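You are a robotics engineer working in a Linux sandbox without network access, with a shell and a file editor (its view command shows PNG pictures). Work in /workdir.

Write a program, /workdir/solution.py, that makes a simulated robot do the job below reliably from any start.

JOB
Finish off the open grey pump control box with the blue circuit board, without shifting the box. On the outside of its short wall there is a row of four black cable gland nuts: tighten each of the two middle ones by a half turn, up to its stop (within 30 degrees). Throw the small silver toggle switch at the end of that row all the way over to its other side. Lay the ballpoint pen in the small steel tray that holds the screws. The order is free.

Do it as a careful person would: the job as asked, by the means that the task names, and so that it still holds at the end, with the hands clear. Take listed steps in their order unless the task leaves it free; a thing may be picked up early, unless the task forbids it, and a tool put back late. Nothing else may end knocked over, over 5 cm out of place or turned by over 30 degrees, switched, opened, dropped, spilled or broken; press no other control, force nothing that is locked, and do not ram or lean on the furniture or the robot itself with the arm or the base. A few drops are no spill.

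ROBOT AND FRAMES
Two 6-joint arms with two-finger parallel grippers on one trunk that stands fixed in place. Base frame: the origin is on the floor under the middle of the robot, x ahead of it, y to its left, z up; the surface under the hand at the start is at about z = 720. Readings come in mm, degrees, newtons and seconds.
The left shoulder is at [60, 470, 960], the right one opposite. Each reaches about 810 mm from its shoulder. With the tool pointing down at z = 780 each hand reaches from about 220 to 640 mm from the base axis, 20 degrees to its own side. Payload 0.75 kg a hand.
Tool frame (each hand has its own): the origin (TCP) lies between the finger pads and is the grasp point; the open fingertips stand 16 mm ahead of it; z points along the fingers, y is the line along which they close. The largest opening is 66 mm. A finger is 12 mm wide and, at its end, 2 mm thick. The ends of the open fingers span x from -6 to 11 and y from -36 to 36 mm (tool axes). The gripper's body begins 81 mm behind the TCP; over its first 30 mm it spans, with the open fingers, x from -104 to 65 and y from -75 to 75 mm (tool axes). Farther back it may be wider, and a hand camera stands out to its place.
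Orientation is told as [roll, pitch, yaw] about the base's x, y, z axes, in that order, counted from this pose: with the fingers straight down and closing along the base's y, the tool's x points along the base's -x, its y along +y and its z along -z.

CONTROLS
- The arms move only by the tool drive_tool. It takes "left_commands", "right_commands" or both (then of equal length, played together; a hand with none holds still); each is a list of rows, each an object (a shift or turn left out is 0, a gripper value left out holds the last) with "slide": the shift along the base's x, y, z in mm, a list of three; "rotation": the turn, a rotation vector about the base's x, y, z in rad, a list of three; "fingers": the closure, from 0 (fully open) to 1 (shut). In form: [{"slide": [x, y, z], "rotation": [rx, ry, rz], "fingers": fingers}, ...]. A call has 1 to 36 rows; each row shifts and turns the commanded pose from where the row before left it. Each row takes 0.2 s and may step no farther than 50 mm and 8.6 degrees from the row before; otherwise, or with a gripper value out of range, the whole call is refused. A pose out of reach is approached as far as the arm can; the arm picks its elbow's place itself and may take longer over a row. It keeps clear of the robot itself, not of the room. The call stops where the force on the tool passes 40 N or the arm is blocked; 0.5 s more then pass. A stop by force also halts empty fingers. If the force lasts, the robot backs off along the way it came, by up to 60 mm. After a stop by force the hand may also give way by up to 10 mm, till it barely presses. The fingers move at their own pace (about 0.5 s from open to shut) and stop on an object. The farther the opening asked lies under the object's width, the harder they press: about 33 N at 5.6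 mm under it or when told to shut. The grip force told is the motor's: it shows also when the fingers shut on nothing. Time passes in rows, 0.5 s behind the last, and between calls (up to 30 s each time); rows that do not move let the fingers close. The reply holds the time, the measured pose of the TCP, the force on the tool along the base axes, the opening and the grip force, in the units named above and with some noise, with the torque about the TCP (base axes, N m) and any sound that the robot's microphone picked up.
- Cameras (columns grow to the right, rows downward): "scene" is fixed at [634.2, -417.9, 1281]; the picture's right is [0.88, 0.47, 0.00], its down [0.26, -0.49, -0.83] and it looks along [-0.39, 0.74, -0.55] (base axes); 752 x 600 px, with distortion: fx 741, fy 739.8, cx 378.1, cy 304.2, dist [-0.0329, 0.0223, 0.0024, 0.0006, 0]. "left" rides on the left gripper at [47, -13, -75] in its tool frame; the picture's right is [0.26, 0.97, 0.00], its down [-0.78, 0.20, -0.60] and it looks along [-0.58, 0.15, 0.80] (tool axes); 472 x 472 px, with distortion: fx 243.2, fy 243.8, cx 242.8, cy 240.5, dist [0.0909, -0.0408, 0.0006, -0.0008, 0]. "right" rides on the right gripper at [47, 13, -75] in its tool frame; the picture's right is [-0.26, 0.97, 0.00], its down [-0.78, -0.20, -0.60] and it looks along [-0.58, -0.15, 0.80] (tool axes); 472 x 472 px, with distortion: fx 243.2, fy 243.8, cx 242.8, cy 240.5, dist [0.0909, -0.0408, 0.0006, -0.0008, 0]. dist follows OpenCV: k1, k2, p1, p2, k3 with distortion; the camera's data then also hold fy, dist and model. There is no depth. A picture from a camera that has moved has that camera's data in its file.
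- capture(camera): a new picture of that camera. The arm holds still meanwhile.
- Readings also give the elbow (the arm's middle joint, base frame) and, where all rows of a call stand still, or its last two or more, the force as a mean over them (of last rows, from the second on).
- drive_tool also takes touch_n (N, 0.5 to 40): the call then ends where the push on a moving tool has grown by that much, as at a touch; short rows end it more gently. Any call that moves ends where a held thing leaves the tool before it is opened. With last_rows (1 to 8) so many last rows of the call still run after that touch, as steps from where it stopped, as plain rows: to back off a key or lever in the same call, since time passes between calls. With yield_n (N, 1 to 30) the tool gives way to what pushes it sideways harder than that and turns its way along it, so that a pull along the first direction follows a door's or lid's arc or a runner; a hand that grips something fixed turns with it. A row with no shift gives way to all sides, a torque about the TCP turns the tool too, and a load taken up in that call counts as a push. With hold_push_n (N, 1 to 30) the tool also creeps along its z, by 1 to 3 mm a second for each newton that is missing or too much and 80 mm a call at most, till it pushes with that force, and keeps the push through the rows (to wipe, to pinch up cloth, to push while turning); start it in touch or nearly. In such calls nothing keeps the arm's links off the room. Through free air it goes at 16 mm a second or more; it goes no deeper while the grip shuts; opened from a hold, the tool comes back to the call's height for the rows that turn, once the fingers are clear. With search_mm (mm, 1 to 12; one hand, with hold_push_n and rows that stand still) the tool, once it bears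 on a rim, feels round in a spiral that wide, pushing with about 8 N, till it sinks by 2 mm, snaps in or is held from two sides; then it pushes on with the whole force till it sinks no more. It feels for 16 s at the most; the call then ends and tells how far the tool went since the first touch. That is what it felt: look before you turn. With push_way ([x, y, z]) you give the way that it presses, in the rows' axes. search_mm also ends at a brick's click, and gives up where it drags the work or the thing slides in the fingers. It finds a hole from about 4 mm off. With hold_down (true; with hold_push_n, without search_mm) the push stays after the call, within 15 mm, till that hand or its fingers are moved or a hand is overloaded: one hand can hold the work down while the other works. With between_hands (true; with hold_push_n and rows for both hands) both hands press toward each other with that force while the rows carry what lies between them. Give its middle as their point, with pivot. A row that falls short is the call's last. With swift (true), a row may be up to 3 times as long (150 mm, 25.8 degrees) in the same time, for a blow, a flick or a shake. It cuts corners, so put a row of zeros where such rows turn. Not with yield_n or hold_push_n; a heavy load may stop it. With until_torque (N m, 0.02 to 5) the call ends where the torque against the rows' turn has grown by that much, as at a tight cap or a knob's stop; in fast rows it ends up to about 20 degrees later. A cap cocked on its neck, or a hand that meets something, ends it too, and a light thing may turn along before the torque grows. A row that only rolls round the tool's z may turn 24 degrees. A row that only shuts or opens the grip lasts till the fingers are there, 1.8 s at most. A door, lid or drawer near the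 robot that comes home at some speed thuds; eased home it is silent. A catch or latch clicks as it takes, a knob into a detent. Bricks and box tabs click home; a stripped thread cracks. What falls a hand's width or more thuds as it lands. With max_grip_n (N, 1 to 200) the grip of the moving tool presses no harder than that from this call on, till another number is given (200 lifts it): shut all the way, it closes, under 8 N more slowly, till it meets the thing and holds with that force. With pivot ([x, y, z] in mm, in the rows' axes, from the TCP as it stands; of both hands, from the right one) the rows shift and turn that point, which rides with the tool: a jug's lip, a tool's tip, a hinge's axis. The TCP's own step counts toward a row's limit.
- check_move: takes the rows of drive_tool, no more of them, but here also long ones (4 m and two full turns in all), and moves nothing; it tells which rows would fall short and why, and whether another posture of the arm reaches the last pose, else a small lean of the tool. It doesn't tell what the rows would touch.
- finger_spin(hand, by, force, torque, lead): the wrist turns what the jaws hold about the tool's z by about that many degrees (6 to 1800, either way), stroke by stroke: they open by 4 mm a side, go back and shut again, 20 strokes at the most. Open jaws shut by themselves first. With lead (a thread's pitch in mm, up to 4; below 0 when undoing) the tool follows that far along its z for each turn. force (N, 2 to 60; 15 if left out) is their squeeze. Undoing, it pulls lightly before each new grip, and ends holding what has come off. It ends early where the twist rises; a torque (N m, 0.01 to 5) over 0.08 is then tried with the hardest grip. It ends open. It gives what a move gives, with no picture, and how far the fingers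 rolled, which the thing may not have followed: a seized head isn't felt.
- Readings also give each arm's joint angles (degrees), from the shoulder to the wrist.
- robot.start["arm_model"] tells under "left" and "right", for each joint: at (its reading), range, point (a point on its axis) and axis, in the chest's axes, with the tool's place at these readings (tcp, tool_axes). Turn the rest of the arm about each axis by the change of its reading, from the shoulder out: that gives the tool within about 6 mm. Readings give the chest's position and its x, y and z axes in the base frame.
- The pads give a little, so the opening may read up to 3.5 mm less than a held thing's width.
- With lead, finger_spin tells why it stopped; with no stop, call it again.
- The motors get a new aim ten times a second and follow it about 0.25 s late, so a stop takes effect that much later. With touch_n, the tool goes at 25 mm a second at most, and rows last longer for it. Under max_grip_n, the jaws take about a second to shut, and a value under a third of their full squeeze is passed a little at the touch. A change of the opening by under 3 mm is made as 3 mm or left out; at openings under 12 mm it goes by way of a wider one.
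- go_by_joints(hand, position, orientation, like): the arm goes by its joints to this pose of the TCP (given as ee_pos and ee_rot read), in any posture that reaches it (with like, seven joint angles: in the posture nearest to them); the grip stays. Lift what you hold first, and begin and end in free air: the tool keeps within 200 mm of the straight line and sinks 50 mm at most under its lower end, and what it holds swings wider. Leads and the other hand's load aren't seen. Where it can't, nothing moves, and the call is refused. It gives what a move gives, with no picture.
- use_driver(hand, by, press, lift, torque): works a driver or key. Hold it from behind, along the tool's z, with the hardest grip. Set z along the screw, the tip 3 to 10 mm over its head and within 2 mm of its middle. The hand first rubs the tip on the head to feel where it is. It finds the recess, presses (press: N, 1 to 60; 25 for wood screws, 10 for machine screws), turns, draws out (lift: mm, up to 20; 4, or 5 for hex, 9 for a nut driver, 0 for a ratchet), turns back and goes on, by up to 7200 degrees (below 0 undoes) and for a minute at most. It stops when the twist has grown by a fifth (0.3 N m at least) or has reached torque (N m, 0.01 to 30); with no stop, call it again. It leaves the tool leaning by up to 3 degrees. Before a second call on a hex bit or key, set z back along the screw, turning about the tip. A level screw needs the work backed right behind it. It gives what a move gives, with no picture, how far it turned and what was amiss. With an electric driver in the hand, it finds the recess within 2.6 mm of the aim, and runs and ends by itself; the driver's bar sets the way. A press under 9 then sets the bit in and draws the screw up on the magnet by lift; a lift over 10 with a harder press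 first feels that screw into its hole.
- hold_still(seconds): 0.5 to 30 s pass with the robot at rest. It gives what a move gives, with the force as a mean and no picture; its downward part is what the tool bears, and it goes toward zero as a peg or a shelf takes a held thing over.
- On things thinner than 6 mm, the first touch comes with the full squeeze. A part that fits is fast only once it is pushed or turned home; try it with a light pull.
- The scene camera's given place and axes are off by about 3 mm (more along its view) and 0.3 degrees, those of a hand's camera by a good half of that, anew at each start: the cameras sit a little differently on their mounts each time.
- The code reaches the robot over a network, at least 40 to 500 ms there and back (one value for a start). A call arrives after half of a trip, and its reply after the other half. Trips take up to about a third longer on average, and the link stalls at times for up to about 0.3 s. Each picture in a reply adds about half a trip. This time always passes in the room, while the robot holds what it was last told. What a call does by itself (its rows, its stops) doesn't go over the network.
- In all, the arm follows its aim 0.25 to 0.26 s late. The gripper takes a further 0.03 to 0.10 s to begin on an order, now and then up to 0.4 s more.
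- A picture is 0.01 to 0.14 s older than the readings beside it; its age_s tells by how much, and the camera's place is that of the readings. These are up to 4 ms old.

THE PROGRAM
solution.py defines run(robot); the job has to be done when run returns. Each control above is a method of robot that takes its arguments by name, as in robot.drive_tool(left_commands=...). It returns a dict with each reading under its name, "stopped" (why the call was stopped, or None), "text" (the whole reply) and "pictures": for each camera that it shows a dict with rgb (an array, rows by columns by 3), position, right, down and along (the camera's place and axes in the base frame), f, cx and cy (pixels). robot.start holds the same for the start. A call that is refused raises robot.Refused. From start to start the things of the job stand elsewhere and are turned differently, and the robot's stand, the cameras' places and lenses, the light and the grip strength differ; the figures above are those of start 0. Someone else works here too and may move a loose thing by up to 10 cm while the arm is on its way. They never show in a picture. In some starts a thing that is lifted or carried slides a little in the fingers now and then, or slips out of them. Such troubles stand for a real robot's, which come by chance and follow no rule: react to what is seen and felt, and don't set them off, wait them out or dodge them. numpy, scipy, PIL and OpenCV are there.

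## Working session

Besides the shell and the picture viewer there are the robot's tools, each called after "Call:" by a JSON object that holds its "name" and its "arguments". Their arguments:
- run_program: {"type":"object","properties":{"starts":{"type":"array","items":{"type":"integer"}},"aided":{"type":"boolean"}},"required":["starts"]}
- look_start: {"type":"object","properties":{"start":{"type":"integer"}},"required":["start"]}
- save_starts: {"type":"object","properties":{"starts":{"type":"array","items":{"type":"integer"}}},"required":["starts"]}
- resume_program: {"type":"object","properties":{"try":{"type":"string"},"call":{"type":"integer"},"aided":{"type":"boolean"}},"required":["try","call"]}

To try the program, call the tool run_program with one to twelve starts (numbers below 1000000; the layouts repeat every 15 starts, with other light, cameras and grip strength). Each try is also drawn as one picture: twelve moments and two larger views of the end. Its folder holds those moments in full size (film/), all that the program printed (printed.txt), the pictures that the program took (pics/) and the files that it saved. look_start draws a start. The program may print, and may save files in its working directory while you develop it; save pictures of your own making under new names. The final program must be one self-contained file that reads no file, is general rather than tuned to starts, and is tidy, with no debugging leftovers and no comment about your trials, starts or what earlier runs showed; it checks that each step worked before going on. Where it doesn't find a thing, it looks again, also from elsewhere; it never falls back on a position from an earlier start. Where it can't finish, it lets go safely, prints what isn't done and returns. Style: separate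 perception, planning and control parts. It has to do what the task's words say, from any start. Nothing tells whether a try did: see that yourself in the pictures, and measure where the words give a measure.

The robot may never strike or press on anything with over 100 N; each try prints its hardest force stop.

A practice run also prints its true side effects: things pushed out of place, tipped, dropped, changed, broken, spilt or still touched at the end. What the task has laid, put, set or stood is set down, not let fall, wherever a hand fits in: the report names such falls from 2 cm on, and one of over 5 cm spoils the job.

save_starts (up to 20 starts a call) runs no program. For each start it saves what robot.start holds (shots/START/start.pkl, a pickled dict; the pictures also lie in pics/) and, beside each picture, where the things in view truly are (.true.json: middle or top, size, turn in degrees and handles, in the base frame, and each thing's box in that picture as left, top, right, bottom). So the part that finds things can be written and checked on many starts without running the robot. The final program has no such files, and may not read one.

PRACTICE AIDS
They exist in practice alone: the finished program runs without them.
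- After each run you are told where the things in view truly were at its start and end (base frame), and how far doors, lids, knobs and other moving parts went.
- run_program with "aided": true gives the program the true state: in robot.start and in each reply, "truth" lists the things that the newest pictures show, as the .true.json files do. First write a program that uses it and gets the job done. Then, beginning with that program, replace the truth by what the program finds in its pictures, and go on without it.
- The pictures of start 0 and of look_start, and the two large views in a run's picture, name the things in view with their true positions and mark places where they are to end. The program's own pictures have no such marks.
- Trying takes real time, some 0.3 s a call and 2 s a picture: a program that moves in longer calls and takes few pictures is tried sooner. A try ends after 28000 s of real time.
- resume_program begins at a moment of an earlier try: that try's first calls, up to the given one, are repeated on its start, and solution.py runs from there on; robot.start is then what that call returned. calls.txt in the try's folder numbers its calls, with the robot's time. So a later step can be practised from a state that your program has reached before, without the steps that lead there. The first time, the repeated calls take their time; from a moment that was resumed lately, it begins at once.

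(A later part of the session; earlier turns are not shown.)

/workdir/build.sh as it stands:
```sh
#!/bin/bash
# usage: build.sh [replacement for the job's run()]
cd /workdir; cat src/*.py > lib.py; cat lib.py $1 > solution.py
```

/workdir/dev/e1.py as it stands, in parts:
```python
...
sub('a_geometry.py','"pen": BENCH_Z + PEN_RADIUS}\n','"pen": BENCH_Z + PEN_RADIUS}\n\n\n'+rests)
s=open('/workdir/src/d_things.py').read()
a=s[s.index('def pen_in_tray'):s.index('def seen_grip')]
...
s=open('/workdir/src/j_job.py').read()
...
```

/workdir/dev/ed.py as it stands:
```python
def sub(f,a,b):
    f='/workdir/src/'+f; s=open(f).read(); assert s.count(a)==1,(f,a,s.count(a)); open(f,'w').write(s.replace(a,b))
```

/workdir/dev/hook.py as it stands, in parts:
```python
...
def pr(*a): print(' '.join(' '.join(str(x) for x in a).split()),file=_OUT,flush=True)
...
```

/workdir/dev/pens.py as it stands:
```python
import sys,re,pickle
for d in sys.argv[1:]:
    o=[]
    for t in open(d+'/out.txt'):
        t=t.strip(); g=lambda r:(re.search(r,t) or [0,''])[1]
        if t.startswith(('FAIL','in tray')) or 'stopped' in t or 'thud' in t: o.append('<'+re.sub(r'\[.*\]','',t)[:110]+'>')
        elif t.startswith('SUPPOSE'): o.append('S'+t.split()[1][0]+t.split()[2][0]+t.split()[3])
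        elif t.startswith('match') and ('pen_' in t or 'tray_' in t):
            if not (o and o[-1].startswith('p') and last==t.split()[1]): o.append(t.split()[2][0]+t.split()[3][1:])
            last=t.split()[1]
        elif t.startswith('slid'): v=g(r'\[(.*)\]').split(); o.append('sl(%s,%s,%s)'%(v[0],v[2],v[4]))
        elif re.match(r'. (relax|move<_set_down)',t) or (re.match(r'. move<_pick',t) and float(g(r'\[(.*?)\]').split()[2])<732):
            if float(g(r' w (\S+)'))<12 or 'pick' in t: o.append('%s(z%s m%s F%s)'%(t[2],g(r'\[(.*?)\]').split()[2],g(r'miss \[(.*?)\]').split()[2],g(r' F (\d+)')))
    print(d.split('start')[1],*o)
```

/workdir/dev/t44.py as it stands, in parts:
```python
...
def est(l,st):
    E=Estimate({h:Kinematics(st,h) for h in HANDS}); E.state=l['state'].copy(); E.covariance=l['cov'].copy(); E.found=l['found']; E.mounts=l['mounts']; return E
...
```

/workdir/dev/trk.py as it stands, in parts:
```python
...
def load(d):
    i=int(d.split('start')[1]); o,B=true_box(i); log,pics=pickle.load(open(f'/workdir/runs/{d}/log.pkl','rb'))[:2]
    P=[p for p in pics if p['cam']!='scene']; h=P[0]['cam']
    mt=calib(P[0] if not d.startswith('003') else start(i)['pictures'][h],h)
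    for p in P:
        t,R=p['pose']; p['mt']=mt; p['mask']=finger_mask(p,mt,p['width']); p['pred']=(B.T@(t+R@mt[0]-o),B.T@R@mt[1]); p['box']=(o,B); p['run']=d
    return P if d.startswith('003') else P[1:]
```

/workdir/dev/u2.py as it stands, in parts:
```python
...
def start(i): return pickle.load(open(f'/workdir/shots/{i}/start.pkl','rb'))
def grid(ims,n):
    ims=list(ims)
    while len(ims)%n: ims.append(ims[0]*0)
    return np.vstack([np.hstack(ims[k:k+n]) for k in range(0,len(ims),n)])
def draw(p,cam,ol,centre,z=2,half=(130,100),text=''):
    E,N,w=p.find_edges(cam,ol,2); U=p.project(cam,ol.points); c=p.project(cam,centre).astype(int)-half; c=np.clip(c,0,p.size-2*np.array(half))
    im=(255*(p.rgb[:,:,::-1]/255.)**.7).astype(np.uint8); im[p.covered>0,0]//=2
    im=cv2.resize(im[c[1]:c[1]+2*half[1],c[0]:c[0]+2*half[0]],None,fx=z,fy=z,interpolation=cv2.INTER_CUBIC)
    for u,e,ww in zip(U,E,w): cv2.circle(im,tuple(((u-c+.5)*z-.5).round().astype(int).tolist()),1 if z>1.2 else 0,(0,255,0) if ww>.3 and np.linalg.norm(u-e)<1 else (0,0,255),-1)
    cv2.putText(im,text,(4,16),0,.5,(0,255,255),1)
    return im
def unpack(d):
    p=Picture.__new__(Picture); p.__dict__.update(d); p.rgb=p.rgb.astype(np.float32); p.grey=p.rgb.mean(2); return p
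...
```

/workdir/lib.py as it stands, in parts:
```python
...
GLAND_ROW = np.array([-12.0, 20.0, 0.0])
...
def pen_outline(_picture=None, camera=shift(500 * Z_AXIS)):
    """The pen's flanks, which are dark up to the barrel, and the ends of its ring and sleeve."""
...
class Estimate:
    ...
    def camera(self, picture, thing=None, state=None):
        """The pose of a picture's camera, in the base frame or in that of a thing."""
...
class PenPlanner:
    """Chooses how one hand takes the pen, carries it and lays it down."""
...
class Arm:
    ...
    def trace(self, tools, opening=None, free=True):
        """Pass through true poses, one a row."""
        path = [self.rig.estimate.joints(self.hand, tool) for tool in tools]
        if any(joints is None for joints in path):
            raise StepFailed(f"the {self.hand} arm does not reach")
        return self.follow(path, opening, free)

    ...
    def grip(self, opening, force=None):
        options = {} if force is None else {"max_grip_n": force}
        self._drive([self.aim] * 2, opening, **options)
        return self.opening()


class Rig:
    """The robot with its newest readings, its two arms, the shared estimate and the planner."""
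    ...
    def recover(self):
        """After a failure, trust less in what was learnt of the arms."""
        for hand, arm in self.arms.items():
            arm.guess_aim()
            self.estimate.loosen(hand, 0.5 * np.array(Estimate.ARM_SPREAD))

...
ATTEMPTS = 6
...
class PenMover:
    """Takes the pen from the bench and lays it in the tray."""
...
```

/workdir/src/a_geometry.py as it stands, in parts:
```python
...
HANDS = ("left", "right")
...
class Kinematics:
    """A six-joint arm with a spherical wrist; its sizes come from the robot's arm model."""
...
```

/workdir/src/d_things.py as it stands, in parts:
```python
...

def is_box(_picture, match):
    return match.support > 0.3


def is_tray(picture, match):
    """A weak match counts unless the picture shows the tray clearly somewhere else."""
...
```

```bash
cd /workdir/dev; python - <<'E'
from ed import sub
sub('d_things.py','''def is_box(_picture, match):
    return match.support > 0.3
''','''def is_box(_picture, match):
    """Close up, where the hand shades and hides the glands, a weaker match will do."""
    distance = np.linalg.norm(match.camera[:3, 3] - GLAND_ROW)
    return match.support > np.interp(distance, [110, 200], [0.28, 0.42])
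''')
E
cat x6.py; cat > x7.py <<'E'

# ---- scenario test ----
def run(robot):
    import pickle,glob
    key=robot.start['left_ee_pos']; n=[int(f.split('/')[-2]) for f in glob.glob('/workdir/shots/*/start.pkl') if list(pickle.load(open(f,'rb'))['left_ee_pos'])==list(key)] if 0 else None
    kind=SCEN.get(tuple(key),'none'); pr('SCEN',kind); print('SCEN',kind)
    rig=Rig(robot); E=rig.estimate; step=PenMover(rig); once=[1]
    def off(thing,d):
        if once and once.pop(): E.state[E.slots[thing][:2]]+=d; pr('FAIL (injected)',thing)
    pick0,carry0,lay0,lays0=PenMover._pick,PenMover._carry,PenMover._lay,PenPlanner.lays
    if kind=='pen':
        def pick(s,e): off('pen',[45,-50]); return pick0(s,e)
        PenMover._pick=pick
    if kind in ('tray','tray2'):
        v0=PenMover._view
        def view(s,thing,tool=None):
            if thing=='pen' and tool is not None: off('tray',[-50,-70] if kind=='tray' else [-20,25])
            return v0(s,thing,tool)
        PenMover._view=view
    if kind=='slip':
        def carry(s,e):
            if once and once.pop(): s.arm.trace(e.way[:len(e.way)//2]); s.arm.grip(20); s.arm.grip(0); e=e._replace(way=e.way[len(e.way)//2:])
            return carry0(s,e)
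        PenMover._carry=carry
    if kind=='slip2':
        def lay(s,e):
            if once and once.pop(): s.arm.grip(20); s.arm.grip(0)
            return lay0(s,e)
        PenMover._lay=lay
    if kind=='relay':
        PenPlanner.lays=lambda s,p: lays0(s,p) if step.touched else ()
    for task,attempt in [(step.task,step.attempt)]+[(h,functools.partial(rig.park,h)) for h in HANDS]:
        for _ in range(ATTEMPTS):
            try: attempt(); break
            except (StepFailed, robot.Refused) as failure: reason=failure; rig.recover()
        else: print(f"Not done: {task}: {reason}.")
E
cat > scen.py <<'E'
import pickle,sys
d={}
for a in sys.argv[1:]:
    i,k=a.split(':'); d[tuple(pickle.load(open(f'/workdir/shots/{i}/start.pkl','rb'))['left_ee_pos'])]=k
open('/workdir/dev/x7s.py','w').write('\nSCEN=%r\n'%d); print(len(d))
E
python scen.py 45:pen 46:tray 47:tray2 50:slip 52:slip2 53:relay 54:tray 58:relay; cat x7s.py; cd ..; ./build.sh "dev/x7.py dev/x7s.py dev/hook.py"
```

```text
NutTurner.attempt=ToggleThrower.attempt=lambda self:None
8

SCEN={(358.4, 289.8, 965.4): 'pen', (424.1, 288.4, 1024.8): 'tray', (405.2, 295.8, 968.8): 'tray2', (327.3, 135.4, 1027.9): 'slip', (365.7, 253.4, 1026.3): 'slip2', (330.0, 128.4, 1030.6): 'relay', (393.0, 142.4, 972.3): 'tray', (330.9, 127.7, 1047.3): 'relay'}
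```

Call:
{"name": "run_program", "arguments": {"starts": [45,46,47,50,52,53,54,58], "aided": true}}

```text
start 45: the program ran to its end; ended at 374 s after 97 calls; force stops 0; side effects: none; picture: runs/023_start45/film.png
truly, at the start (base frame, mm): ballpoint pen middle [414.0, 47.0, 724.0], turned 154.0 degrees; screw tray middle [382.0, 266.0, 728.0], turned 27.0 degrees; pump gland nut middle [592.0, 58.0, 767.0], turned to 0.0 degrees (shut 0.0, open 180.0); solar gland nut middle [602.0, 92.0, 767.0], turned to 0.0 degrees (shut 0.0, open 180.0); mode switch middle [606.0, 135.0, 784.0], turned to -25.0 degrees (shut -25.0, open 25.0); knurled cover screw middle [370.0, 297.0, 728.0], turned 76.0 degrees; knurled cover screw middle [380.0, 277.0, 728.0], turned 76.0 degrees; knurled cover screw middle [391.0, 256.0, 728.0], turned 76.0 degrees; knurled cover screw middle [401.0, 236.0, 728.0], turned 76.0 degrees; black array lead middle [517.0, 332.0, 723.0]; W fork lug middle [548.0, 405.0, 724.0], turned -33.0 degrees; V fork lug middle [580.0, 405.0, 724.0], turned -27.0 degrees; battery gland nut middle [609.0, 116.0, 767.0], turned to 0.0 degrees (shut 0.0, open 180.0); U fork lug middle [612.0, 405.0, 724.0], turned -22.0 degrees; sensor gland nut middle [589.0, 26.0, 767.0], turned to 0.0 degrees (shut 0.0, open 180.0); B+ terminal screw middle [681.0, 114.0, 766.0], turned to 0.0 degrees (shut 0.0, open 360.0)
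truly, at the end (base frame, mm): ballpoint pen middle [414.0, 47.0, 724.0], turned 154.0 degrees; screw tray middle [382.0, 266.0, 728.0], turned 27.0 degrees; pump gland nut middle [592.0, 58.0, 767.0], turned to 0.0 degrees (shut 0.0, open 180.0); solar gland nut middle [602.0, 92.0, 767.0], turned to 0.0 degrees (shut 0.0, open 180.0); mode switch middle [606.0, 135.0, 784.0], turned to -25.0 degrees (shut -25.0, open 25.0); knurled cover screw middle [370.0, 297.0, 728.0], turned 76.0 degrees; knurled cover screw middle [380.0, 277.0, 728.0], turned 76.0 degrees; knurled cover screw middle [391.0, 256.0, 728.0], turned 76.0 degrees; knurled cover screw middle [401.0, 236.0, 728.0], turned 76.0 degrees; black array lead middle [517.0, 332.0, 723.0]; W fork lug middle [548.0, 405.0, 724.0], turned -33.0 degrees; plus array plug middle [519.0, -271.0, 729.0], turned 0.0 degrees; V fork lug middle [580.0, 405.0, 724.0], turned -27.0 degrees; P+ fork lug middle [575.0, -405.0, 724.0], turned 114.0 degrees; red array lead middle [540.0, -543.0, 723.0]; U fork lug middle [612.0, 405.0, 724.0], turned -22.0 degrees
truly, parts that move: pump gland nut turns from 0 (shut) to 180 (open) degrees: 0 at the start, 0 to 0 on the way, 0 at the end; solar gland nut turns from 0 (shut) to 180 (open) degrees: 0 at the start, 0 to 0 on the way, 0 at the end; mode switch turns from -25 (shut) to 25 (open) degrees: -25 at the start, -25 to -25 on the way, -25 at the end; battery gland nut turns from 0 (shut) to 180 (open) degrees: 0 at the start, 0 to 0 on the way, 0 at the end; sensor gland nut turns from 0 (shut) to 180 (open) degrees: 0 at the start, 0 to 0 on the way, 0 at the end; B+ terminal screw turns from 0 (shut) to 360 (open) degrees: 0 at the start, 0 to 0 on the way, 0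 at the end; TANK terminal screw turns from 0 (shut) to 360 (open) degrees: 0 at the start, 0 to 0 on the way, 0 at the end; COM2 terminal screw turns from 0 (shut) to 360 (open) degrees: 0 at the start, 0 to 0 on the way, 0 at the end
SCEN pen
Not done: lay the pen in the tray: the pen is not seen where it should be.

start 46: the program ran to its end; ended at 293 s after 87 calls; force stops 0; side effects: none; picture: runs/023_start46/film.png
truly, at the start (base frame, mm): ballpoint pen middle [379.0, -136.0, 724.0], turned 147.0 degrees; screw tray middle [338.0, 103.0, 728.0], turned 121.0 degrees; pump gland nut middle [542.0, 7.0, 767.0], turned to 0.0 degrees (shut 0.0, open 180.0); solar gland nut middle [552.0, 42.0, 767.0], turned to 0.0 degrees (shut 0.0, open 180.0); mode switch middle [556.0, 85.0, 784.0], turned to -25.0 degrees (shut -25.0, open 25.0); black array lead middle [467.0, 282.0, 723.0]; W fork lug middle [498.0, 355.0, 724.0], turned -33.0 degrees; V fork lug middle [530.0, 355.0, 724.0], turned -27.0 degrees; U fork lug middle [562.0, 355.0, 724.0], turned -22.0 degrees; knurled cover screw middle [367.0, 124.0, 728.0], turned 169.0 degrees; knurled cover screw middle [347.0, 112.0, 728.0], turned 169.0 degrees; knurled cover screw middle [308.0, 89.0, 728.0], turned 169.0 degrees; knurled cover screw middle [327.0, 101.0, 728.0], turned 169.0 degrees; battery gland nut middle [559.0, 66.0, 767.0], turned to 0.0 degrees (shut 0.0, open 180.0); sensor gland nut middle [539.0, -24.0, 767.0], turned to 0.0 degrees (shut 0.0, open 180.0); minus array plug middle [501.0, -80.0, 729.0], turned 171.0 degrees
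truly, at the end (base frame, mm): ballpoint pen middle [362.0, 106.0, 736.0], turned 45.0 degrees; screw tray middle [338.0, 103.0, 728.0], turned 121.0 degrees; pump gland nut middle [542.0, 7.0, 767.0], turned to 0.0 degrees (shut 0.0, open 180.0); solar gland nut middle [552.0, 42.0, 767.0], turned to 0.0 degrees (shut 0.0, open 180.0); mode switch middle [556.0, 85.0, 784.0], turned to -25.0 degrees (shut -25.0, open 25.0); plus array plug middle [468.0, -321.0, 729.0], turned 0.0 degrees; W fork lug middle [498.0, 355.0, 724.0], turned -33.0 degrees; black array lead middle [467.0, 282.0, 723.0]; P+ fork lug middle [525.0, -455.0, 724.0], turned 114.0 degrees; V fork lug middle [530.0, 355.0, 724.0], turned -27.0 degrees; red array lead middle [490.0, -593.0, 723.0]; U fork lug middle [562.0, 355.0, 724.0], turned -22.0 degrees; knurled cover screw middle [367.0, 124.0, 728.0], turned 169.0 degrees; knurled cover screw middle [347.0, 113.0, 728.0], turned 169.0 degrees
truly, parts that move: pump gland nut turns from 0 (shut) to 180 (open) degrees: 0 at the start, 0 to 0 on the way, 0 at the end; solar gland nut turns from 0 (shut) to 180 (open) degrees: 0 at the start, 0 to 0 on the way, 0 at the end; mode switch turns from -25 (shut) to 25 (open) degrees: -25 at the start, -25 to -25 on the way, -25 at the end; battery gland nut turns from 0 (shut) to 180 (open) degrees: 0 at the start, 0 to 0 on the way, 0 at the end; sensor gland nut turns from 0 (shut) to 180 (open) degrees: 0 at the start, 0 to 0 on the way, 0 at the end; B+ terminal screw turns from 0 (shut) to 360 (open) degrees: 0 at the start, 0 to 0 on the way, 0 at the end; U terminal screw turns from 0 (shut) to 360 (open) degrees: 0 at the start, 0 to 0 on the way, 0 at the end; V terminal screw turns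 from 0 (shut) to 360 (open) degrees: 0 at the start, 0 to 0 on the way, 0 at the end
SCEN tray

start 47: the program ran to its end; ended at 228 s after 76 calls; force stops 0; side effects: none; picture: runs/023_start47/film.png
truly, at the start (base frame, mm): ballpoint pen middle [327.0, 12.0, 724.0], turned -173.0 degrees; screw tray middle [354.0, 229.0, 728.0], turned -28.0 degrees; pump gland nut middle [542.0, 57.0, 767.0], turned to 0.0 degrees (shut 0.0, open 180.0); solar gland nut middle [552.0, 92.0, 767.0], turned to 0.0 degrees (shut 0.0, open 180.0); mode switch middle [556.0, 135.0, 784.0], turned to -25.0 degrees (shut -25.0, open 25.0); knurled cover screw middle [373.0, 257.0, 728.0], turned 21.0 degrees; knurled cover screw middle [362.0, 236.0, 728.0], turned 21.0 degrees; black array lead middle [467.0, 332.0, 723.0]; knurled cover screw middle [351.0, 216.0, 728.0], turned 21.0 degrees; knurled cover screw middle [341.0, 196.0, 728.0], turned 21.0 degrees; W fork lug middle [498.0, 405.0, 724.0], turned -33.0 degrees; sensor gland nut middle [539.0, 26.0, 767.0], turned to 0.0 degrees (shut 0.0, open 180.0); minus array plug middle [501.0, -30.0, 729.0], turned 171.0 degrees; V fork lug middle [530.0, 405.0, 724.0], turned -27.0 degrees; U fork lug middle [562.0, 405.0, 724.0], turned -22.0 degrees; battery gland nut middle [559.0, 116.0, 767.0], turned to 0.0 degrees (shut 0.0, open 180.0)
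truly, at the end (base frame, mm): ballpoint pen middle [335.0, 215.0, 736.0], turned -104.0 degrees; screw tray middle [354.0, 229.0, 728.0], turned -28.0 degrees; pump gland nut middle [542.0, 57.0, 767.0], turned to 0.0 degrees (shut 0.0, open 180.0); solar gland nut middle [552.0, 92.0, 767.0], turned to 0.0 degrees (shut 0.0, open 180.0); mode switch middle [556.0, 135.0, 784.0], turned to -25.0 degrees (shut -25.0, open 25.0); knurled cover screw middle [373.0, 257.0, 728.0], turned 21.0 degrees; black array lead middle [467.0, 332.0, 723.0]; W fork lug middle [498.0, 405.0, 724.0], turned -33.0 degrees; knurled cover screw middle [362.0, 236.0, 728.0], turned 21.0 degrees; knurled cover screw middle [351.0, 216.0, 728.0], turned 21.0 degrees; V fork lug middle [530.0, 405.0, 724.0], turned -27.0 degrees; plus array plug middle [468.0, -271.0, 729.0], turned 0.0 degrees; knurled cover screw middle [341.0, 196.0, 728.0], turned 21.0 degrees; red array lead middle [490.0, -543.0, 723.0]; P+ fork lug middle [525.0, -405.0, 724.0], turned 114.0 degrees; U fork lug middle [562.0, 405.0, 724.0], turned -22.0 degrees
truly, parts that move: pump gland nut turns from 0 (shut) to 180 (open) degrees: 0 at the start, 0 to 0 on the way, 0 at the end; solar gland nut turns from 0 (shut) to 180 (open) degrees: 0 at the start, 0 to 0 on the way, 0 at the end; mode switch turns from -25 (shut) to 25 (open) degrees: -25 at the start, -25 to -25 on the way, -25 at the end; sensor gland nut turns from 0 (shut) to 180 (open) degrees: 0 at the start, 0 to 0 on the way, 0 at the end; battery gland nut turns from 0 (shut) to 180 (open) degrees: 0 at the start, 0 to 0 on the way, 0 at the end; speed knob turns from 0 (shut) to 270 (open) degrees: 0 at the start, 0 to 0 on the way, 0 at the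 end; timer knob turns from 0 (shut) to 270 (open) degrees: 0 at the start, 0 to 0 on the way, 0 at the end
SCEN tray2

start 50: the program ran to its end; ended at 356 s after 101 calls; force stops 2, the hardest at 40 N; side effects: none; picture: runs/023_start50/film.png
truly, at the start (base frame, mm): ballpoint pen middle [378.0, -176.0, 724.0], turned 139.0 degrees; screw tray middle [382.0, -39.0, 728.0], turned -20.0 degrees; pump gland nut middle [592.0, 7.0, 767.0], turned to 0.0 degrees (shut 0.0, open 180.0); solar gland nut middle [602.0, 42.0, 767.0], turned to 0.0 degrees (shut 0.0, open 180.0); mode switch middle [606.0, 85.0, 784.0], turned to -25.0 degrees (shut -25.0, open 25.0); knurled cover screw middle [397.0, -9.0, 728.0], turned 28.0 degrees; knurled cover screw middle [373.0, -74.0, 728.0], turned 28.0 degrees; knurled cover screw middle [389.0, -31.0, 728.0], turned 28.0 degrees; knurled cover screw middle [381.0, -52.0, 728.0], turned 28.0 degrees; black array lead middle [517.0, 282.0, 723.0]; battery gland nut middle [609.0, 66.0, 767.0], turned to 0.0 degrees (shut 0.0, open 180.0); sensor gland nut middle [589.0, -24.0, 767.0], turned to 0.0 degrees (shut 0.0, open 180.0); plus array plug middle [518.0, -321.0, 729.0], turned 0.0 degrees; minus array plug middle [551.0, -80.0, 729.0], turned 171.0 degrees; W fork lug middle [548.0, 355.0, 724.0], turned -33.0 degrees
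truly, at the end (base frame, mm): ballpoint pen middle [366.0, -52.0, 735.0], turned -96.0 degrees; screw tray middle [382.0, -39.0, 728.0], turned -20.0 degrees; pump gland nut middle [592.0, 7.0, 767.0], turned to 0.0 degrees (shut 0.0, open 180.0); solar gland nut middle [602.0, 42.0, 767.0], turned to 0.0 degrees (shut 0.0, open 180.0); mode switch middle [606.0, 85.0, 784.0], turned to -25.0 degrees (shut -25.0, open 25.0); plus array plug middle [518.0, -321.0, 729.0], turned 0.0 degrees; W fork lug middle [548.0, 355.0, 724.0], turned -33.0 degrees; black array lead middle [517.0, 282.0, 723.0]; P+ fork lug middle [575.0, -455.0, 724.0], turned 114.0 degrees; V fork lug middle [580.0, 355.0, 724.0], turned -27.0 degrees; red array lead middle [540.0, -593.0, 723.0]
truly, parts that move: pump gland nut turns from 0 (shut) to 180 (open) degrees: 0 at the start, 0 to 0 on the way, 0 at the end; solar gland nut turns from 0 (shut) to 180 (open) degrees: 0 at the start, 0 to 0 on the way, 0 at the end; mode switch turns from -25 (shut) to 25 (open) degrees: -25 at the start, -25 to -25 on the way, -25 at the end; battery gland nut turns from 0 (shut) to 180 (open) degrees: 0 at the start, 0 to 0 on the way, 0 at the end; sensor gland nut turns from 0 (shut) to 180 (open) degrees: 0 at the start, 0 to 0 on the way, 0 at the end; TANK terminal screw turns from 0 (shut) to 360 (open) degrees: 0 at the start, 0 to 0 on the way, 0 at the end; COM2 terminal screw turns from 0 (shut) to 360 (open) degrees: 0 at the start, 0 to 0 on the way, 0 at the end; COM1 terminal screw turns from 0 (shut) to 360 (open) degrees: 0 at the start, 0 to 0 on the way, 0 at the end
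SCEN slip

start 52: the program ran to its end; ended at 119 s after 41 calls; force stops 0; side effects: none; picture: runs/023_start52/film.png
truly, at the start (base frame, mm): ballpoint pen middle [250.0, -7.0, 724.0], turned -112.0 degrees; screw tray middle [281.0, 183.0, 728.0], turned 31.0 degrees; pump gland nut middle [542.0, 7.0, 767.0], turned to 0.0 degrees (shut 0.0, open 180.0); solar gland nut middle [552.0, 42.0, 767.0], turned to 0.0 degrees (shut 0.0, open 180.0); mode switch middle [556.0, 85.0, 784.0], turned to -25.0 degrees (shut -25.0, open 25.0); knurled cover screw middle [279.0, 194.0, 728.0], turned 80.0 degrees; knurled cover screw middle [267.0, 213.0, 728.0], turned 80.0 degrees; knurled cover screw middle [291.0, 174.0, 728.0], turned 80.0 degrees; knurled cover screw middle [303.0, 154.0, 728.0], turned 80.0 degrees; black array lead middle [467.0, 282.0, 723.0]; W fork lug middle [498.0, 355.0, 724.0], turned -33.0 degrees; sensor gland nut middle [539.0, -24.0, 767.0], turned to 0.0 degrees (shut 0.0, open 180.0); V fork lug middle [530.0, 355.0, 724.0], turned -27.0 degrees; minus array plug middle [501.0, -80.0, 729.0], turned 171.0 degrees; U fork lug middle [562.0, 355.0, 724.0], turned -22.0 degrees; battery gland nut middle [559.0, 66.0, 767.0], turned to 0.0 degrees (shut 0.0, open 180.0)
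truly, at the end (base frame, mm): ballpoint pen middle [260.0, 151.0, 736.0], turned 114.0 degrees; screw tray middle [281.0, 183.0, 728.0], turned 31.0 degrees; pump gland nut middle [542.0, 7.0, 767.0], turned to 0.0 degrees (shut 0.0, open 180.0); solar gland nut middle [552.0, 42.0, 767.0], turned to 0.0 degrees (shut 0.0, open 180.0); mode switch middle [556.0, 85.0, 784.0], turned to -25.0 degrees (shut -25.0, open 25.0); plus array plug middle [468.0, -321.0, 729.0], turned 0.0 degrees; knurled cover screw middle [267.0, 213.0, 728.0], turned 80.0 degrees; W fork lug middle [498.0, 355.0, 724.0], turned -33.0 degrees; knurled cover screw middle [279.0, 194.0, 728.0], turned 80.0 degrees; black array lead middle [467.0, 282.0, 723.0]; P+ fork lug middle [525.0, -455.0, 724.0], turned 114.0 degrees; knurled cover screw middle [291.0, 174.0, 728.0], turned 80.0 degrees; V fork lug middle [530.0, 355.0, 724.0], turned -27.0 degrees; red array lead middle [490.0, -593.0, 723.0]; knurled cover screw middle [303.0, 154.0, 728.0], turned 80.0 degrees; U fork lug middle [562.0, 355.0, 724.0], turned -22.0 degrees
truly, parts that move: pump gland nut turns from 0 (shut) to 180 (open) degrees: 0 at the start, 0 to 0 on the way, 0 at the end; solar gland nut turns from 0 (shut) to 180 (open) degrees: 0 at the start, 0 to 0 on the way, 0 at the end; mode switch turns from -25 (shut) to 25 (open) degrees: -25 at the start, -25 to -25 on the way, -25 at the end; sensor gland nut turns from 0 (shut) to 180 (open) degrees: 0 at the start, 0 to 0 on the way, 0 at the end; battery gland nut turns from 0 (shut) to 180 (open) degrees: 0 at the start, 0 to 0 on the way, 0 at the end; TANK terminal screw turns from 0 (shut) to 360 (open) degrees: 0 at the start, 0 to 0 on the way, 0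 at the end; COM2 terminal screw turns from 0 (shut) to 360 (open) degrees: 0 at the start, 0 to 0 on the way, 0 at the end; COM1 terminal screw turns from 0 (shut) to 360 (open) degrees: 0 at the start, 0 to 0 on the way, 0 at the end
SCEN slip2

start 53: the program ran to its end; ended at 99 s after 32 calls; force stops 1, the hardest at 40 N; side effects: none; picture: runs/023_start53/film.png
truly, at the start (base frame, mm): ballpoint pen middle [282.0, 59.0, 724.0], turned -16.0 degrees; screw tray middle [506.0, 45.0, 728.0], turned 121.0 degrees; pump gland nut middle [530.0, -166.0, 767.0], turned to 0.0 degrees (shut 0.0, open 180.0); solar gland nut middle [561.0, -148.0, 767.0], turned to 0.0 degrees (shut 0.0, open 180.0); mode switch middle [595.0, -121.0, 784.0], turned to -25.0 degrees (shut -25.0, open 25.0); sensor gland nut middle [506.0, -186.0, 767.0], turned to 0.0 degrees (shut 0.0, open 180.0); minus array plug middle [440.0, -199.0, 729.0], turned 127.0 degrees; TANK terminal screw middle [542.0, -247.0, 766.0], turned to 0.0 degrees (shut 0.0, open 360.0); COM2 terminal screw middle [550.0, -242.0, 766.0], turned to 0.0 degrees (shut 0.0, open 360.0); speed knob middle [552.0, -285.0, 773.0], turned to 0.0 degrees (shut 0.0, open 270.0); plus array plug middle [246.0, -346.0, 729.0], turned -45.0 degrees; COM1 terminal screw middle [558.0, -236.0, 766.0], turned to 0.0 degrees (shut 0.0, open 360.0); WELL terminal screw middle [566.0, -231.0, 766.0], turned to 0.0 degrees (shut 0.0, open 360.0); W terminal screw middle [579.0, -222.0, 766.0], turned to 0.0 degrees (shut 0.0, open 360.0); timer knob middle [570.0, -312.0, 773.0], turned to 0.0 degrees (shut 0.0, open 270.0); V terminal screw middle [587.0, -217.0, 766.0], turned to 0.0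 degrees (shut 0.0, open 360.0)
truly, at the end (base frame, mm): ballpoint pen middle [282.0, 59.0, 724.0], turned -16.0 degrees; screw tray middle [506.0, 45.0, 728.0], turned 121.0 degrees; pump gland nut middle [530.0, -166.0, 767.0], turned to 0.0 degrees (shut 0.0, open 180.0); solar gland nut middle [561.0, -148.0, 767.0], turned to 0.0 degrees (shut 0.0, open 180.0); mode switch middle [595.0, -121.0, 784.0], turned to -25.0 degrees (shut -25.0, open 25.0); plus array plug middle [246.0, -346.0, 729.0], turned -45.0 degrees; fuse carrier middle [335.0, -653.0, 799.0], turned -135.0 degrees; P+ fork lug middle [191.0, -481.0, 724.0], turned 69.0 degrees; terminal screwdriver middle [219.0, -554.0, 732.0], turned -43.0 degrees; isolator switch middle [238.0, -702.0, 794.0], turned to 0.0 degrees (shut 0.0, open 90.0); control box cover middle [504.0, -464.0, 731.0], turned -145.0 degrees; speed knob middle [552.0, -285.0, 773.0], turned to 0.0 degrees (shut 0.0, open 270.0); timer knob middle [570.0, -312.0, 773.0], turned to 0.0 degrees (shut 0.0, open 270.0); minus array plug middle [440.0, -199.0, 729.0], turned 127.0 degrees; TANK terminal screw middle [542.0, -247.0, 766.0], turned to 0.0 degrees (shut 0.0, open 360.0); COM2 terminal screw middle [550.0, -242.0, 766.0], turned to 0.0 degrees (shut 0.0, open 360.0)
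truly, parts that move: pump gland nut turns from 0 (shut) to 180 (open) degrees: 0 at the start, 0 to 0 on the way, 0 at the end; solar gland nut turns from 0 (shut) to 180 (open) degrees: 0 at the start, 0 to 0 on the way, 0 at the end; mode switch turns from -25 (shut) to 25 (open) degrees: -25 at the start, -25 to -25 on the way, -25 at the end; sensor gland nut turns from 0 (shut) to 180 (open) degrees: 0 at the start, 0 to 0 on the way, 0 at the end; TANK terminal screw turns from 0 (shut) to 360 (open) degrees: 0 at the start, 0 to 0 on the way, 0 at the end; COM2 terminal screw turns from 0 (shut) to 360 (open) degrees: 0 at the start, 0 to 0 on the way, 0 at the end; speed knob turns from 0 (shut) to 270 (open) degrees: 0 at the start, 0 to 0 on the way, 0 at the end; COM1 terminal screw turns from 0 (shut) to 360 (open) degrees: 0 at the start, 0 to 0 on the way, 0 at the end
SCEN relay
Not done: lay the pen in the tray: neither hand reaches it.

start 54: the program ran to its end; ended at 253 s after 86 calls; force stops 0; side effects: none; picture: runs/023_start54/film.png
truly, at the start (base frame, mm): ballpoint pen middle [284.0, -172.0, 724.0], turned -23.0 degrees; screw tray middle [275.0, 100.0, 728.0], turned -78.0 degrees; pump gland nut middle [492.0, -43.0, 767.0], turned to 0.0 degrees (shut 0.0, open 180.0); solar gland nut middle [502.0, -8.0, 767.0], turned to 0.0 degrees (shut 0.0, open 180.0); mode switch middle [506.0, 35.0, 784.0], turned to -25.0 degrees (shut -25.0, open 25.0); sensor gland nut middle [489.0, -74.0, 767.0], turned to 0.0 degrees (shut 0.0, open 180.0); minus array plug middle [451.0, -130.0, 729.0], turned 171.0 degrees; knurled cover screw middle [308.0, 103.0, 728.0], turned -30.0 degrees; battery gland nut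 middle [509.0, 16.0, 767.0], turned to 0.0 degrees (shut 0.0, open 180.0); black array lead middle [417.0, 232.0, 723.0]; knurled cover screw middle [286.0, 99.0, 728.0], turned -30.0 degrees; TANK terminal screw middle [558.0, -91.0, 766.0], turned to 0.0 degrees (shut 0.0, open 360.0); knurled cover screw middle [263.0, 94.0, 728.0], turned -30.0 degrees; COM1 terminal screw middle [562.0, -73.0, 766.0], turned to 0.0 degrees (shut 0.0, open 360.0); WELL terminal screw middle [564.0, -63.0, 766.0], turned to 0.0 degrees (shut 0.0, open 360.0); speed knob middle [592.0, -111.0, 773.0], turned to 0.0 degrees (shut 0.0, open 270.0)
truly, at the end (base frame, mm): ballpoint pen middle [291.0, 116.0, 736.0], turned -2.0 degrees; screw tray middle [275.0, 100.0, 728.0], turned -78.0 degrees; pump gland nut middle [492.0, -43.0, 767.0], turned to 0.0 degrees (shut 0.0, open 180.0); solar gland nut middle [502.0, -8.0, 767.0], turned to 0.0 degrees (shut 0.0, open 180.0); mode switch middle [506.0, 35.0, 784.0], turned to -25.0 degrees (shut -25.0, open 25.0); plus array plug middle [418.0, -371.0, 729.0], turned 0.0 degrees; W fork lug middle [448.0, 305.0, 724.0], turned -33.0 degrees; P+ fork lug middle [475.0, -505.0, 724.0], turned 114.0 degrees; V fork lug middle [480.0, 305.0, 724.0], turned -27.0 degrees; black array lead middle [417.0, 232.0, 723.0]; U fork lug middle [512.0, 305.0, 724.0], turned -22.0 degrees; red array lead middle [440.0, -643.0, 723.0]; yellow pump wire middle [574.0, 441.0, 723.0]; terminal screwdriver middle [546.0, -537.0, 732.0], turned 2.0 degrees; blue pump wire middle [585.0, 427.0, 723.0]; brown pump wire middle [595.0, 412.0, 723.0]
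truly, parts that move: pump gland nut turns from 0 (shut) to 180 (open) degrees: 0 at the start, 0 to 0 on the way, 0 at the end; solar gland nut turns from 0 (shut) to 180 (open) degrees: 0 at the start, 0 to 0 on the way, 0 at the end; mode switch turns from -25 (shut) to 25 (open) degrees: -25 at the start, -25 to -25 on the way, -25 at the end; sensor gland nut turns from 0 (shut) to 180 (open) degrees: 0 at the start, 0 to 0 on the way, 0 at the end; battery gland nut turns from 0 (shut) to 180 (open) degrees: 0 at the start, 0 to 0 on the way, 0 at the end; TANK terminal screw turns from 0 (shut) to 360 (open) degrees: 0 at the start, 0 to 0 on the way, 0 at the end; COM1 terminal screw turns from 0 (shut) to 360 (open) degrees: 0 at the start, 0 to 0 on the way, 0 at the end; WELL terminal screw turns from 0 (shut) to 360 (open) degrees: 0 at the start, 0 to 0 on the way, 0 at the end
SCEN tray

start 58: the program ran to its end; ended at 179 s after 66 calls; force stops 0; side effects: none; picture: runs/023_start58/film.png
truly, at the start (base frame, mm): ballpoint pen middle [227.0, -241.0, 724.0], turned -59.0 degrees; screw tray middle [361.0, 92.0, 728.0], turned 126.0 degrees; pump gland nut middle [542.0, -93.0, 767.0], turned to 0.0 degrees (shut 0.0, open 180.0); solar gland nut middle [552.0, -58.0, 767.0], turned to 0.0 degrees (shut 0.0, open 180.0); mode switch middle [556.0, -15.0, 784.0], turned to -25.0 degrees (shut -25.0, open 25.0); minus array plug middle [501.0, -180.0, 729.0], turned 171.0 degrees; plus array plug middle [468.0, -421.0, 729.0], turned 0.0 degrees; knurled cover screw middle [351.0, 89.0, 728.0], turned 175.0 degrees; knurled cover screw middle [369.0, 102.0, 728.0], turned 175.0 degrees; sensor gland nut middle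 [539.0, -124.0, 767.0], turned to 0.0 degrees (shut 0.0, open 180.0); knurled cover screw middle [332.0, 75.0, 728.0], turned 175.0 degrees; knurled cover screw middle [388.0, 116.0, 728.0], turned 175.0 degrees; TANK terminal screw middle [608.0, -141.0, 766.0], turned to 0.0 degrees (shut 0.0, open 360.0); black array lead middle [467.0, 182.0, 723.0]; COM2 terminal screw middle [610.0, -132.0, 766.0], turned to 0.0 degrees (shut 0.0, open 360.0); COM1 terminal screw middle [612.0, -123.0, 766.0], turned to 0.0 degrees (shut 0.0, open 360.0)
truly, at the end (base frame, mm): ballpoint pen middle [396.0, 99.0, 737.0], turned -130.0 degrees; screw tray middle [361.0, 92.0, 728.0], turned 126.0 degrees; pump gland nut middle [542.0, -93.0, 767.0], turned to 0.0 degrees (shut 0.0, open 180.0); solar gland nut middle [552.0, -58.0, 767.0], turned to 0.0 degrees (shut 0.0, open 180.0); mode switch middle [556.0, -15.0, 784.0], turned to -25.0 degrees (shut -25.0, open 25.0); plus array plug middle [468.0, -421.0, 729.0], turned 0.0 degrees; W fork lug middle [498.0, 255.0, 724.0], turned -33.0 degrees; P+ fork lug middle [525.0, -555.0, 724.0], turned 114.0 degrees; V fork lug middle [530.0, 255.0, 724.0], turned -27.0 degrees; black array lead middle [467.0, 182.0, 723.0]; minus array plug middle [501.0, -180.0, 729.0], turned 171.0 degrees; knurled cover screw middle [388.0, 116.0, 728.0], turned 175.0 degrees; U fork lug middle [562.0, 255.0, 724.0], turned -22.0 degrees
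truly, parts that move: pump gland nut turns from 0 (shut) to 180 (open) degrees: 0 at the start, 0 to 0 on the way, 0 at the end; solar gland nut turns from 0 (shut) to 180 (open) degrees: 0 at the start, 0 to 0 on the way, 0 at the end; mode switch turns from -25 (shut) to 25 (open) degrees: -25 at the start, -25 to -25 on the way, -25 at the end; sensor gland nut turns from 0 (shut) to 180 (open) degrees: 0 at the start, 0 to 0 on the way, 0 at the end; TANK terminal screw turns from 0 (shut) to 360 (open) degrees: 0 at the start, 0 to 0 on the way, 0 at the end; COM2 terminal screw turns from 0 (shut) to 360 (open) degrees: 0 at the start, 0 to 0 on the way, 0 at the end; COM1 terminal screw turns from 0 (shut) to 360 (open) degrees: 0 at the start, 0 to 0 on the way, 0 at the end; battery gland nut turns from 0 (shut) to 180 (open) degrees: 0 at the start, 0 to 0 on the way, 0 at the end
SCEN relay
```

```bash
cd /workdir; python dev/pens.py runs/023_* | sed 's/the pen is not seen where it should be/pen?/g; s/the tray is not seen where it should be/tray?/g' | cut -c1-900; grep -B3 -A2 stopped runs/023_start5[03]/out.txt | cut -d: -f2- | sed 's/.*out.txt-//' | cut -c1-230
```

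```text
45 Sbs0.61 Sts0.66 Sps1.42 t.95 p.75 t.92 p.81 <FAIL (injected) pen> p.0 <FAIL pen?> t.95 p.77 t.95 p.0 p.0 p.09 <FAIL pen?> t.95 p.72 t.94 p.0 p.0 p.12 <FAIL pen?> t.95 p.73 t.92 p.0 p.0 p.0 <FAIL pen?> t.95 p.75 t.94 p.01 p.0 p.0 <FAIL pen?> t.95 p.74 t.92 p.0 p.0 p.05 <FAIL pen?>
46 Sbs0.43 Sts0.66 Sps1.27 t.95 p.75 t.84 <FAIL (injected) tray> p.71 p.66 p.7 m(z724.4 m5.2 F11) r(z724.6 m0.1 F4) t.06 t.02 t.07 <FAIL tray?> m(z724.5 m4.8 F7) r(z724.6 m0. F5) t.04 t.08 t.21 <FAIL tray?> Sts0.65 t.93 t.92 p.58 <in tray False> t.93 p.56 <in tray False> t.94 p.61 <in tray False> p.75 t.82 p.7 p.62 p.6 m(z725.5 m4.7 F12) r(z725.7 m0.2 F6) t.66 p.73 sl(0.5,-3.1,3.8) t.59 p.7 sl(-0.,-0.5,0.5) t.66 m(z740.7 m3.5 F5) r(z740.9 m0.2 F9) t.89 t.9 p.81 <in tray True>
47 Sbs0.46 Sts0.66 Sps1.24 t.93 p.67 t.89 <FAIL (injected) tray> p.71 p.62 p.59 m(z724.5 m5.2 F11) r(z724.6 m0.1 F7) t.03 t.19 t.28 t.02 <FAIL tray?> m(z724.4 m4.6 F18) r(z724.5 m0.2 F10) t.83 t.84 p.3 <in tray False> t.91 p.32 <in tray False> t.84 p.29 <in tray False> p.54 t.89 p.71 p.61 p.51 m(z729.7 m10.3 F13) r(z730. m0.3 F4) t.82 p.74 sl(0.4,-0.,1.3) t.73 p.66 sl(-0.3,0.7,0.5) t.66 m(z733.5 m2.3 F8) r(z733.7 m0.2 F2) t.88 t.88 p.78 <in tray True>
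50 Sbs0.61 Sts0.64 Sps1.29 t.91 p.71 t.8 p.67 p.69 p.66 m(z724.3 m5. F8) r(z724.4 m0.1 F8) <FAIL it is not between the fingers> t.81 t.79 p.38 <in tray False> t.8 p.41 <in tray False> t.78 p.42 <in tray False> p.08 p.08 p.08 <FAIL pen?> Sps1.13 p.74 t.82 <r travel<_sights  stopped stopped in row 5 (right hand): the force on the tool passed its limit at 40 N (the r> <FAIL the right arm was stopped on its way> t.82 t.83 p.4 <in tray False> t.8 p.44 <in tray False> t.77 p.38 <in tray False> p.75 t.83 <r travel<_sights  stopped stopped in row 5 (right hand): the force on the tool passed its limit at 40 N (the r> <FAIL the right arm was stopped on its way> t.84 t.82 p.4 <in tray False> t.8 p.39 <in tray False> t.76 p.41 <in tray False> p.75 t.79 p.76 p.71 p.64 m(z722. m2.7 F8) r(z722.3 m0.3 F6) t.67 p.72 sl(1.7,0.5,-3.6) t.69 p.74 sl(-0.,0.3,-0.5) t.69 m(z732.4 m1.4 F11) r(z732.7 m0.3 F6) t.8
52 Sbs0.56 Sts0.67 Sps1.59 t.94 p.82 t.95 p.74 p.76 p.74 m(z726.2 m4.2 F13) r(z726.3 m0.1 F3) t.86 p.25 sl(0.,0.,0.) <FAIL it is not between the fingers> t.9 t.9 p.47 <in tray False> t.9 p.5 <in tray False> t.88 p.5 <in tray True>
53 Sbs0.55 Sts0.69 Sps1.37 t.9 p.69 <FAIL neither hand reaches it> t.93 p.72 <FAIL neither hand reaches it> t.93 p.72 <FAIL neither hand reaches it> t.91 <l travel<_sights  stopped stopped in row 4 (left hand): the force on the tool passed its limit at 40 N (the re> <FAIL the left arm was stopped on its way> Sps1.42 p.73 <FAIL neither hand reaches it> t.92 p.74 <FAIL neither hand reaches it> t.91 p.73 <FAIL neither hand reaches it>
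54 Sbs0.51 Sts0.65 Sps1.54 t.88 p.79 t.73 <FAIL (injected) tray> p.7 p.78 p.75 m(z724.9 m3.9 F10) r(z724.9 m0. F3) t.04 t.05 t.01 t.06 <FAIL tray?> m(z724.6 m3.1 F13) r(z724.7 m0.1 F1) t.07 t.09 t.08 <FAIL tray?> Sts0.65 t.87 t.91 p.38 <in tray False> t.9 p.37 <in tray False> t.85 p.37 <in tray False> p.79 t.79 p.75 p.74 p.71 m(z722.8 m3.7 F11) r(z722.9 m0.1 F5) t.69 p.7 sl(1.1,-2.3,0.1) t.61 p.72 sl(0.,-0.2,-0.1) t.61 m(z738.3 m0.5 F5) r(z738.5 m0.2 F9) t.86 t.85 p.36 <in tray True>
58 Sbs0.55 Sts0.65 Sps1.26 t.88 p.65 p.55 p.49 p.5 r(z734.2 m0.6 F3) <r move<_pick  stopped stopped in row 1 (right hand): the held thing left the tool; the commanded pose is now t> <FAIL it is not between the fingers> t.83 t.85 p.48 <in tray False> t.86 p.44 <in tray False> t.84 p.51 <in tray False> p.66 t.74 p.66 p.68 p.67 m(z728.7 m5.2 F21) r(z728.8 m0.1 F1) t.8 p.68 sl(5.6,-0.2,-0.2) t.77 p.75 sl(1.4,0.8,-1.4) t.73 m(z741.3 m4.2 F1) r(z741.5 m0.2 F15) t.82 t.84 p.42 <in tray True>
r travel<_sights [386.7 -16.2 853.9] miss [0.3 0.4 5.9] w 65.9 F 29 | 0.0 0.0 -25.0 [0 0 0] pen [ 369 -117 734] 22.0 [716.0, 753.0]
match 18 tray_outline 0.82 0.2
look 18 right tray [-0.7 -0. -0.6 -0.2 0.3 0.3] sup 0.82 strain 0.2
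r travel<_sights [388.1 -18.1 852.2] miss [ 18.3 100.3 13.4] w 65.9 F 5 | 0.0 0.0 -25.0 [0 0 0] pen [ 369 -117 734] 22.0 [716.0, 753.0] stopped stopped in row 5 (right hand): the force on the tool passed its limit at 40 N (the rea
FAIL the right arm was stopped on its way
r travel<_sights [380.4 -42.4 847.1] miss [-1.3 -0.5 -3.1] w 65.9 F 14 | 0.0 0.0 -25.0 [0 0 0] pen [ 369 -117 734] 22.0 [716.0, 753.0]
match 19 tray_outline 0.82 0.0
--
r travel<_sights [386.7 -15.4 857.2] miss [0.5 1.7 9.2] w 65.9 F 15 | 0.0 0.0 -25.0 [0 0 0] pen [ 369 -117 734] 22.0 [716.0, 753.0]
match 24 tray_outline 0.83 0.4
look 24 right tray [-0. -1.1 -1.2 -0.1 0.2 -0.2] sup 0.83 strain 0.4
r travel<_sights [386.9 -18.2 859.6] miss [ 17.4 100.3 20.9] w 65.9 F 7 | 0.0 0.0 -25.0 [0 0 0] pen [ 369 -117 734] 22.0 [716.0, 753.0] stopped stopped in row 5 (right hand): the force on the tool passed its limit at 40 N (the rea
FAIL the right arm was stopped on its way
r travel<_sights [379.2 -45.5 843.1] miss [-2.6 -3.4 -7.1] w 65.9 F 9 | 0.0 0.0 -25.0 [0 0 0] pen [ 369 -117 734] 22.0 [716.0, 753.0]
match 25 tray_outline 0.84 0.1
--
l travel<_sights [511.1 63.9 852.1] miss [ 0.9 -0.7 4.2] w 65.9 F 6 | 0.0 0.0 -25.0 [0 0 0]
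match 9 tray_outline 0.91 0.1
look 9 left tray [ 0.2 -0.1 0.8 -0.2 0.1 -0.5] sup 0.91 strain 0.1
l travel<_sights [504.1 61. 858.2] miss [217.4 3.4 19.5] w 65.9 F 34 | 0.0 0.0 -25.0 [0 0 0] stopped stopped in row 4 (left hand): the force on the tool passed its limit at 40 N (the readings are from after the stop); the commande
FAIL the left arm was stopped on its way
l travel<park [ 296.6 423.1 1030.1] miss [ 0.1 0.3 -3.8] w 65.9 F 2 | 0.0 0.0 -25.0 [0 0 0]
SUPPOSE pen scene 1.42 [287.9 55. 345. ]
```

```bash
cd /workdir; grep "^look" runs/023_start45/out.txt | head -8; grep -h "^look" runs/02[02]*/out.txt | awk '{print $NF, $4}' | sort -rn | head -12 | tr '\n' ';'; echo; grep "^look" runs/023_start47/out.txt | awk '{print $NF, $4}'| tr '\n' ';'; echo; sed -n '1,32p' runs/023_start58/out.txt | grep -v "^match" | cut -c1-260; cd dev; cat > t70.py <<'E'
from t44 import *
for n,k in ((50,18),(53,9)):
    L,st=pickle.load(open(f'/workdir/runs/023_start{n}/log.pkl','rb')); print(L[k]['p']['joints'],Kinematics(st,'left').crank)
L,st=pickle.load(open('/workdir/runs/023_start58/log.pkl','rb'))
ims=[]
for k in (4,5,6,7):
    l=L[k]; p=unpack(l['p']); E=est(l,st); cam=l['fits'].get('pen',E.camera(p,'pen'))
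    ims.append(draw(p,cam,pen_outline(p,cam),np.array([20.,0,0]),2,(100,130),str(k)+str('pen' in l['fits'])+str(cam[:3,3].round())))
cv2.imwrite('/workdir/v/t70.png',grid(ims,4))
E
python t70.py
```

```text
look 2 scene box [-0.9 -1. -0.8 0. 0. -0.5] sup 0.95 strain 0.0
look 2 scene tray [ 1.6 -0.9 2.8 0.3 0.2 0.7] sup 0.97 strain 0.8
look 2 scene pen [ 0.4 -0.7 0.3 0. -0. 1.5] sup 0.76 strain 0.1
look 3 left tray [-11.4 2.9 3.1 -1. 2.2 4.4] sup 0.95 strain 2.5
look 4 left pen [ 3.7 -3.6 1.5 -0.2 -0.3 -0.1] sup 0.75 strain 1.3
look 5 left tray [-0.3 -0.7 -1. -0.5 0.1 0.1] sup 0.92 strain 0.5
look 6 left pen [-1.3 -1.4 1.6 -0.1 0.4 0.2] sup 0.81 strain 0.6
look 8 left tray [-1.9 -0.4 -0.9 -0.2 0.3 -0.1] sup 0.95 strain 0.1
28.4 box;13.8 box;8.4 box;8.0 pen;7.9 box;6.9 pen;6.7 box;6.6 tray;6.4 box;6.1 box;5.2 box;5.1 box;
1.1 box;3.2 tray;0.1 pen;0.8 tray;0.5 pen;0.3 tray;1.0 pen;1.7 pen;10.7 tray;2.2 tray;1.3 tray;4.0 tray;20.1 pen;12.1 tray;7.6 pen;0.8 pen;0.4 pen;14.1 tray;1.6 tray;0.2 tray;2.5 tray;0.5 tray;
SCEN relay
SUPPOSE box scene 0.55 [558. -92. -12.5]
look 2 scene box [-1.2 0.5 -4.2 0.1 -0.1 -0.3] sup 0.95 strain 1.0
SUPPOSE tray scene 0.65 [362. 96. 128.]
look 2 scene tray [ 1.8 1.4 -2.6 -0.2 0.3 1.7] sup 0.95 strain 0.9
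SUPPOSE pen scene 1.26 [ 233.4 -238.2 300. ]
look 2 scene pen [ 0. -0.5 0.3 -0. -0. -0.6] sup 0.73 strain 0.0
r travel<park [ 295.8 -422.8 1036.1] miss [-0.8 0.2 2.2] w 66.0 F 3 | 0.0 0.0 -25.0 [0 0 0]
l travel<_sights [364.9 97.4 849.5] miss [-0.5 1. -0.4] w 66.0 F 6 | 0.0 0.0 -25.0 [0 0 0]
look 3 left tray [ 1.2 -11.8 -0.4 -1.1 -0.6 2. ] sup 0.88 strain 0.9
l travel<park [ 296. 422.9 1035.2] miss [-0.6 -0.1 1.3] w 66.0 F 2 | 0.0 0.0 -25.0 [0 0 0]
r travel<_sights [ 228.5 -241.8 834.4] miss [-1.1 -1.2 -4.5] w 66.0 F 7 | 0.0 0.0 -25.0 [0 0 0]
look 4 right pen [-2.3 0.2 8.4 0.2 0.7 -0.8] sup 0.65 strain 1.0
r travel<_sights [ 274. -253.3 829.6] miss [ 1.1 0.2 -0.3] w 66.0 F 1 | 0.0 0.0 -25.0 [0 0 0]
look 5 right pen [-6.7 11.9 3.9 0.3 2.5 -0.5] sup 0.55 strain 4.8
r travel<_pick [ 243.5 -242.6 762.6] miss [-1.7 -1. -1.2] w 26.0 F 3 | 0.0 0.0 -25.0 [0 0 0]
look 6 right pen [ 1.9 -3.6 1.4 1. 0.2 -1.3] sup 0.49 strain 10.0
r move<_pick [ 233.3 -233.3 742. ] miss [-0.3 1.2 0.2] w 26.0 F 3 | 0.0 0.0 -25.0 [0 0 0]
look 7 right pen [-0.8 0.7 -0.4 -0.1 -0. -0.3] sup 0.5 strain 1.7
r settle<_pick [ 233.9 -234.7 741.1] miss [ 0.4 -0.3 -0.3] w 26.0 F 4 | 0.0 0.0 -25.0 [0 0 0]
r move<_pick [ 230.7 -234.1 733.6] miss [ 6.1 -2.2 9.9] w 23.6 F 27 | 0.0 0.0 -25.0 [0 0 0]
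r relax<_pick [ 230. -234.6 734.2] miss [-0.7 -0.6 0.6] w 25.3 F 3 | 0.0 0.0 -25.0 [0 0 0]
r grip<_pick [ 230.1 -234.8 734.7] miss [-0.6 -0.7 1.1] w 6.6 F 2 | 0.0 0.0 -25.0 [0 0 0] pen [ 228 -241 724] -59.0 [717.0, 731.0]
r move<_pick [ 229.6 -235. 738.9] miss [ 4.9 -3.1 -20.4] w 0.0 F 9 | 0.0 0.0 -25.0 [0 0 0] pen [ 228 -241 724] -60.0 [717.0, 731.0] stopped stopped in row 1 (right hand): the held thing left the tool; the commanded pose is now the measured one
FAIL it is not between the fingers
[ 57.08  57.55  33.63  -5.7   94.9  153.5 ] 11.238341865281784
[39.78 57.58 33.79  6.39 83.5  -6.2 ] 11.22727188849606
```

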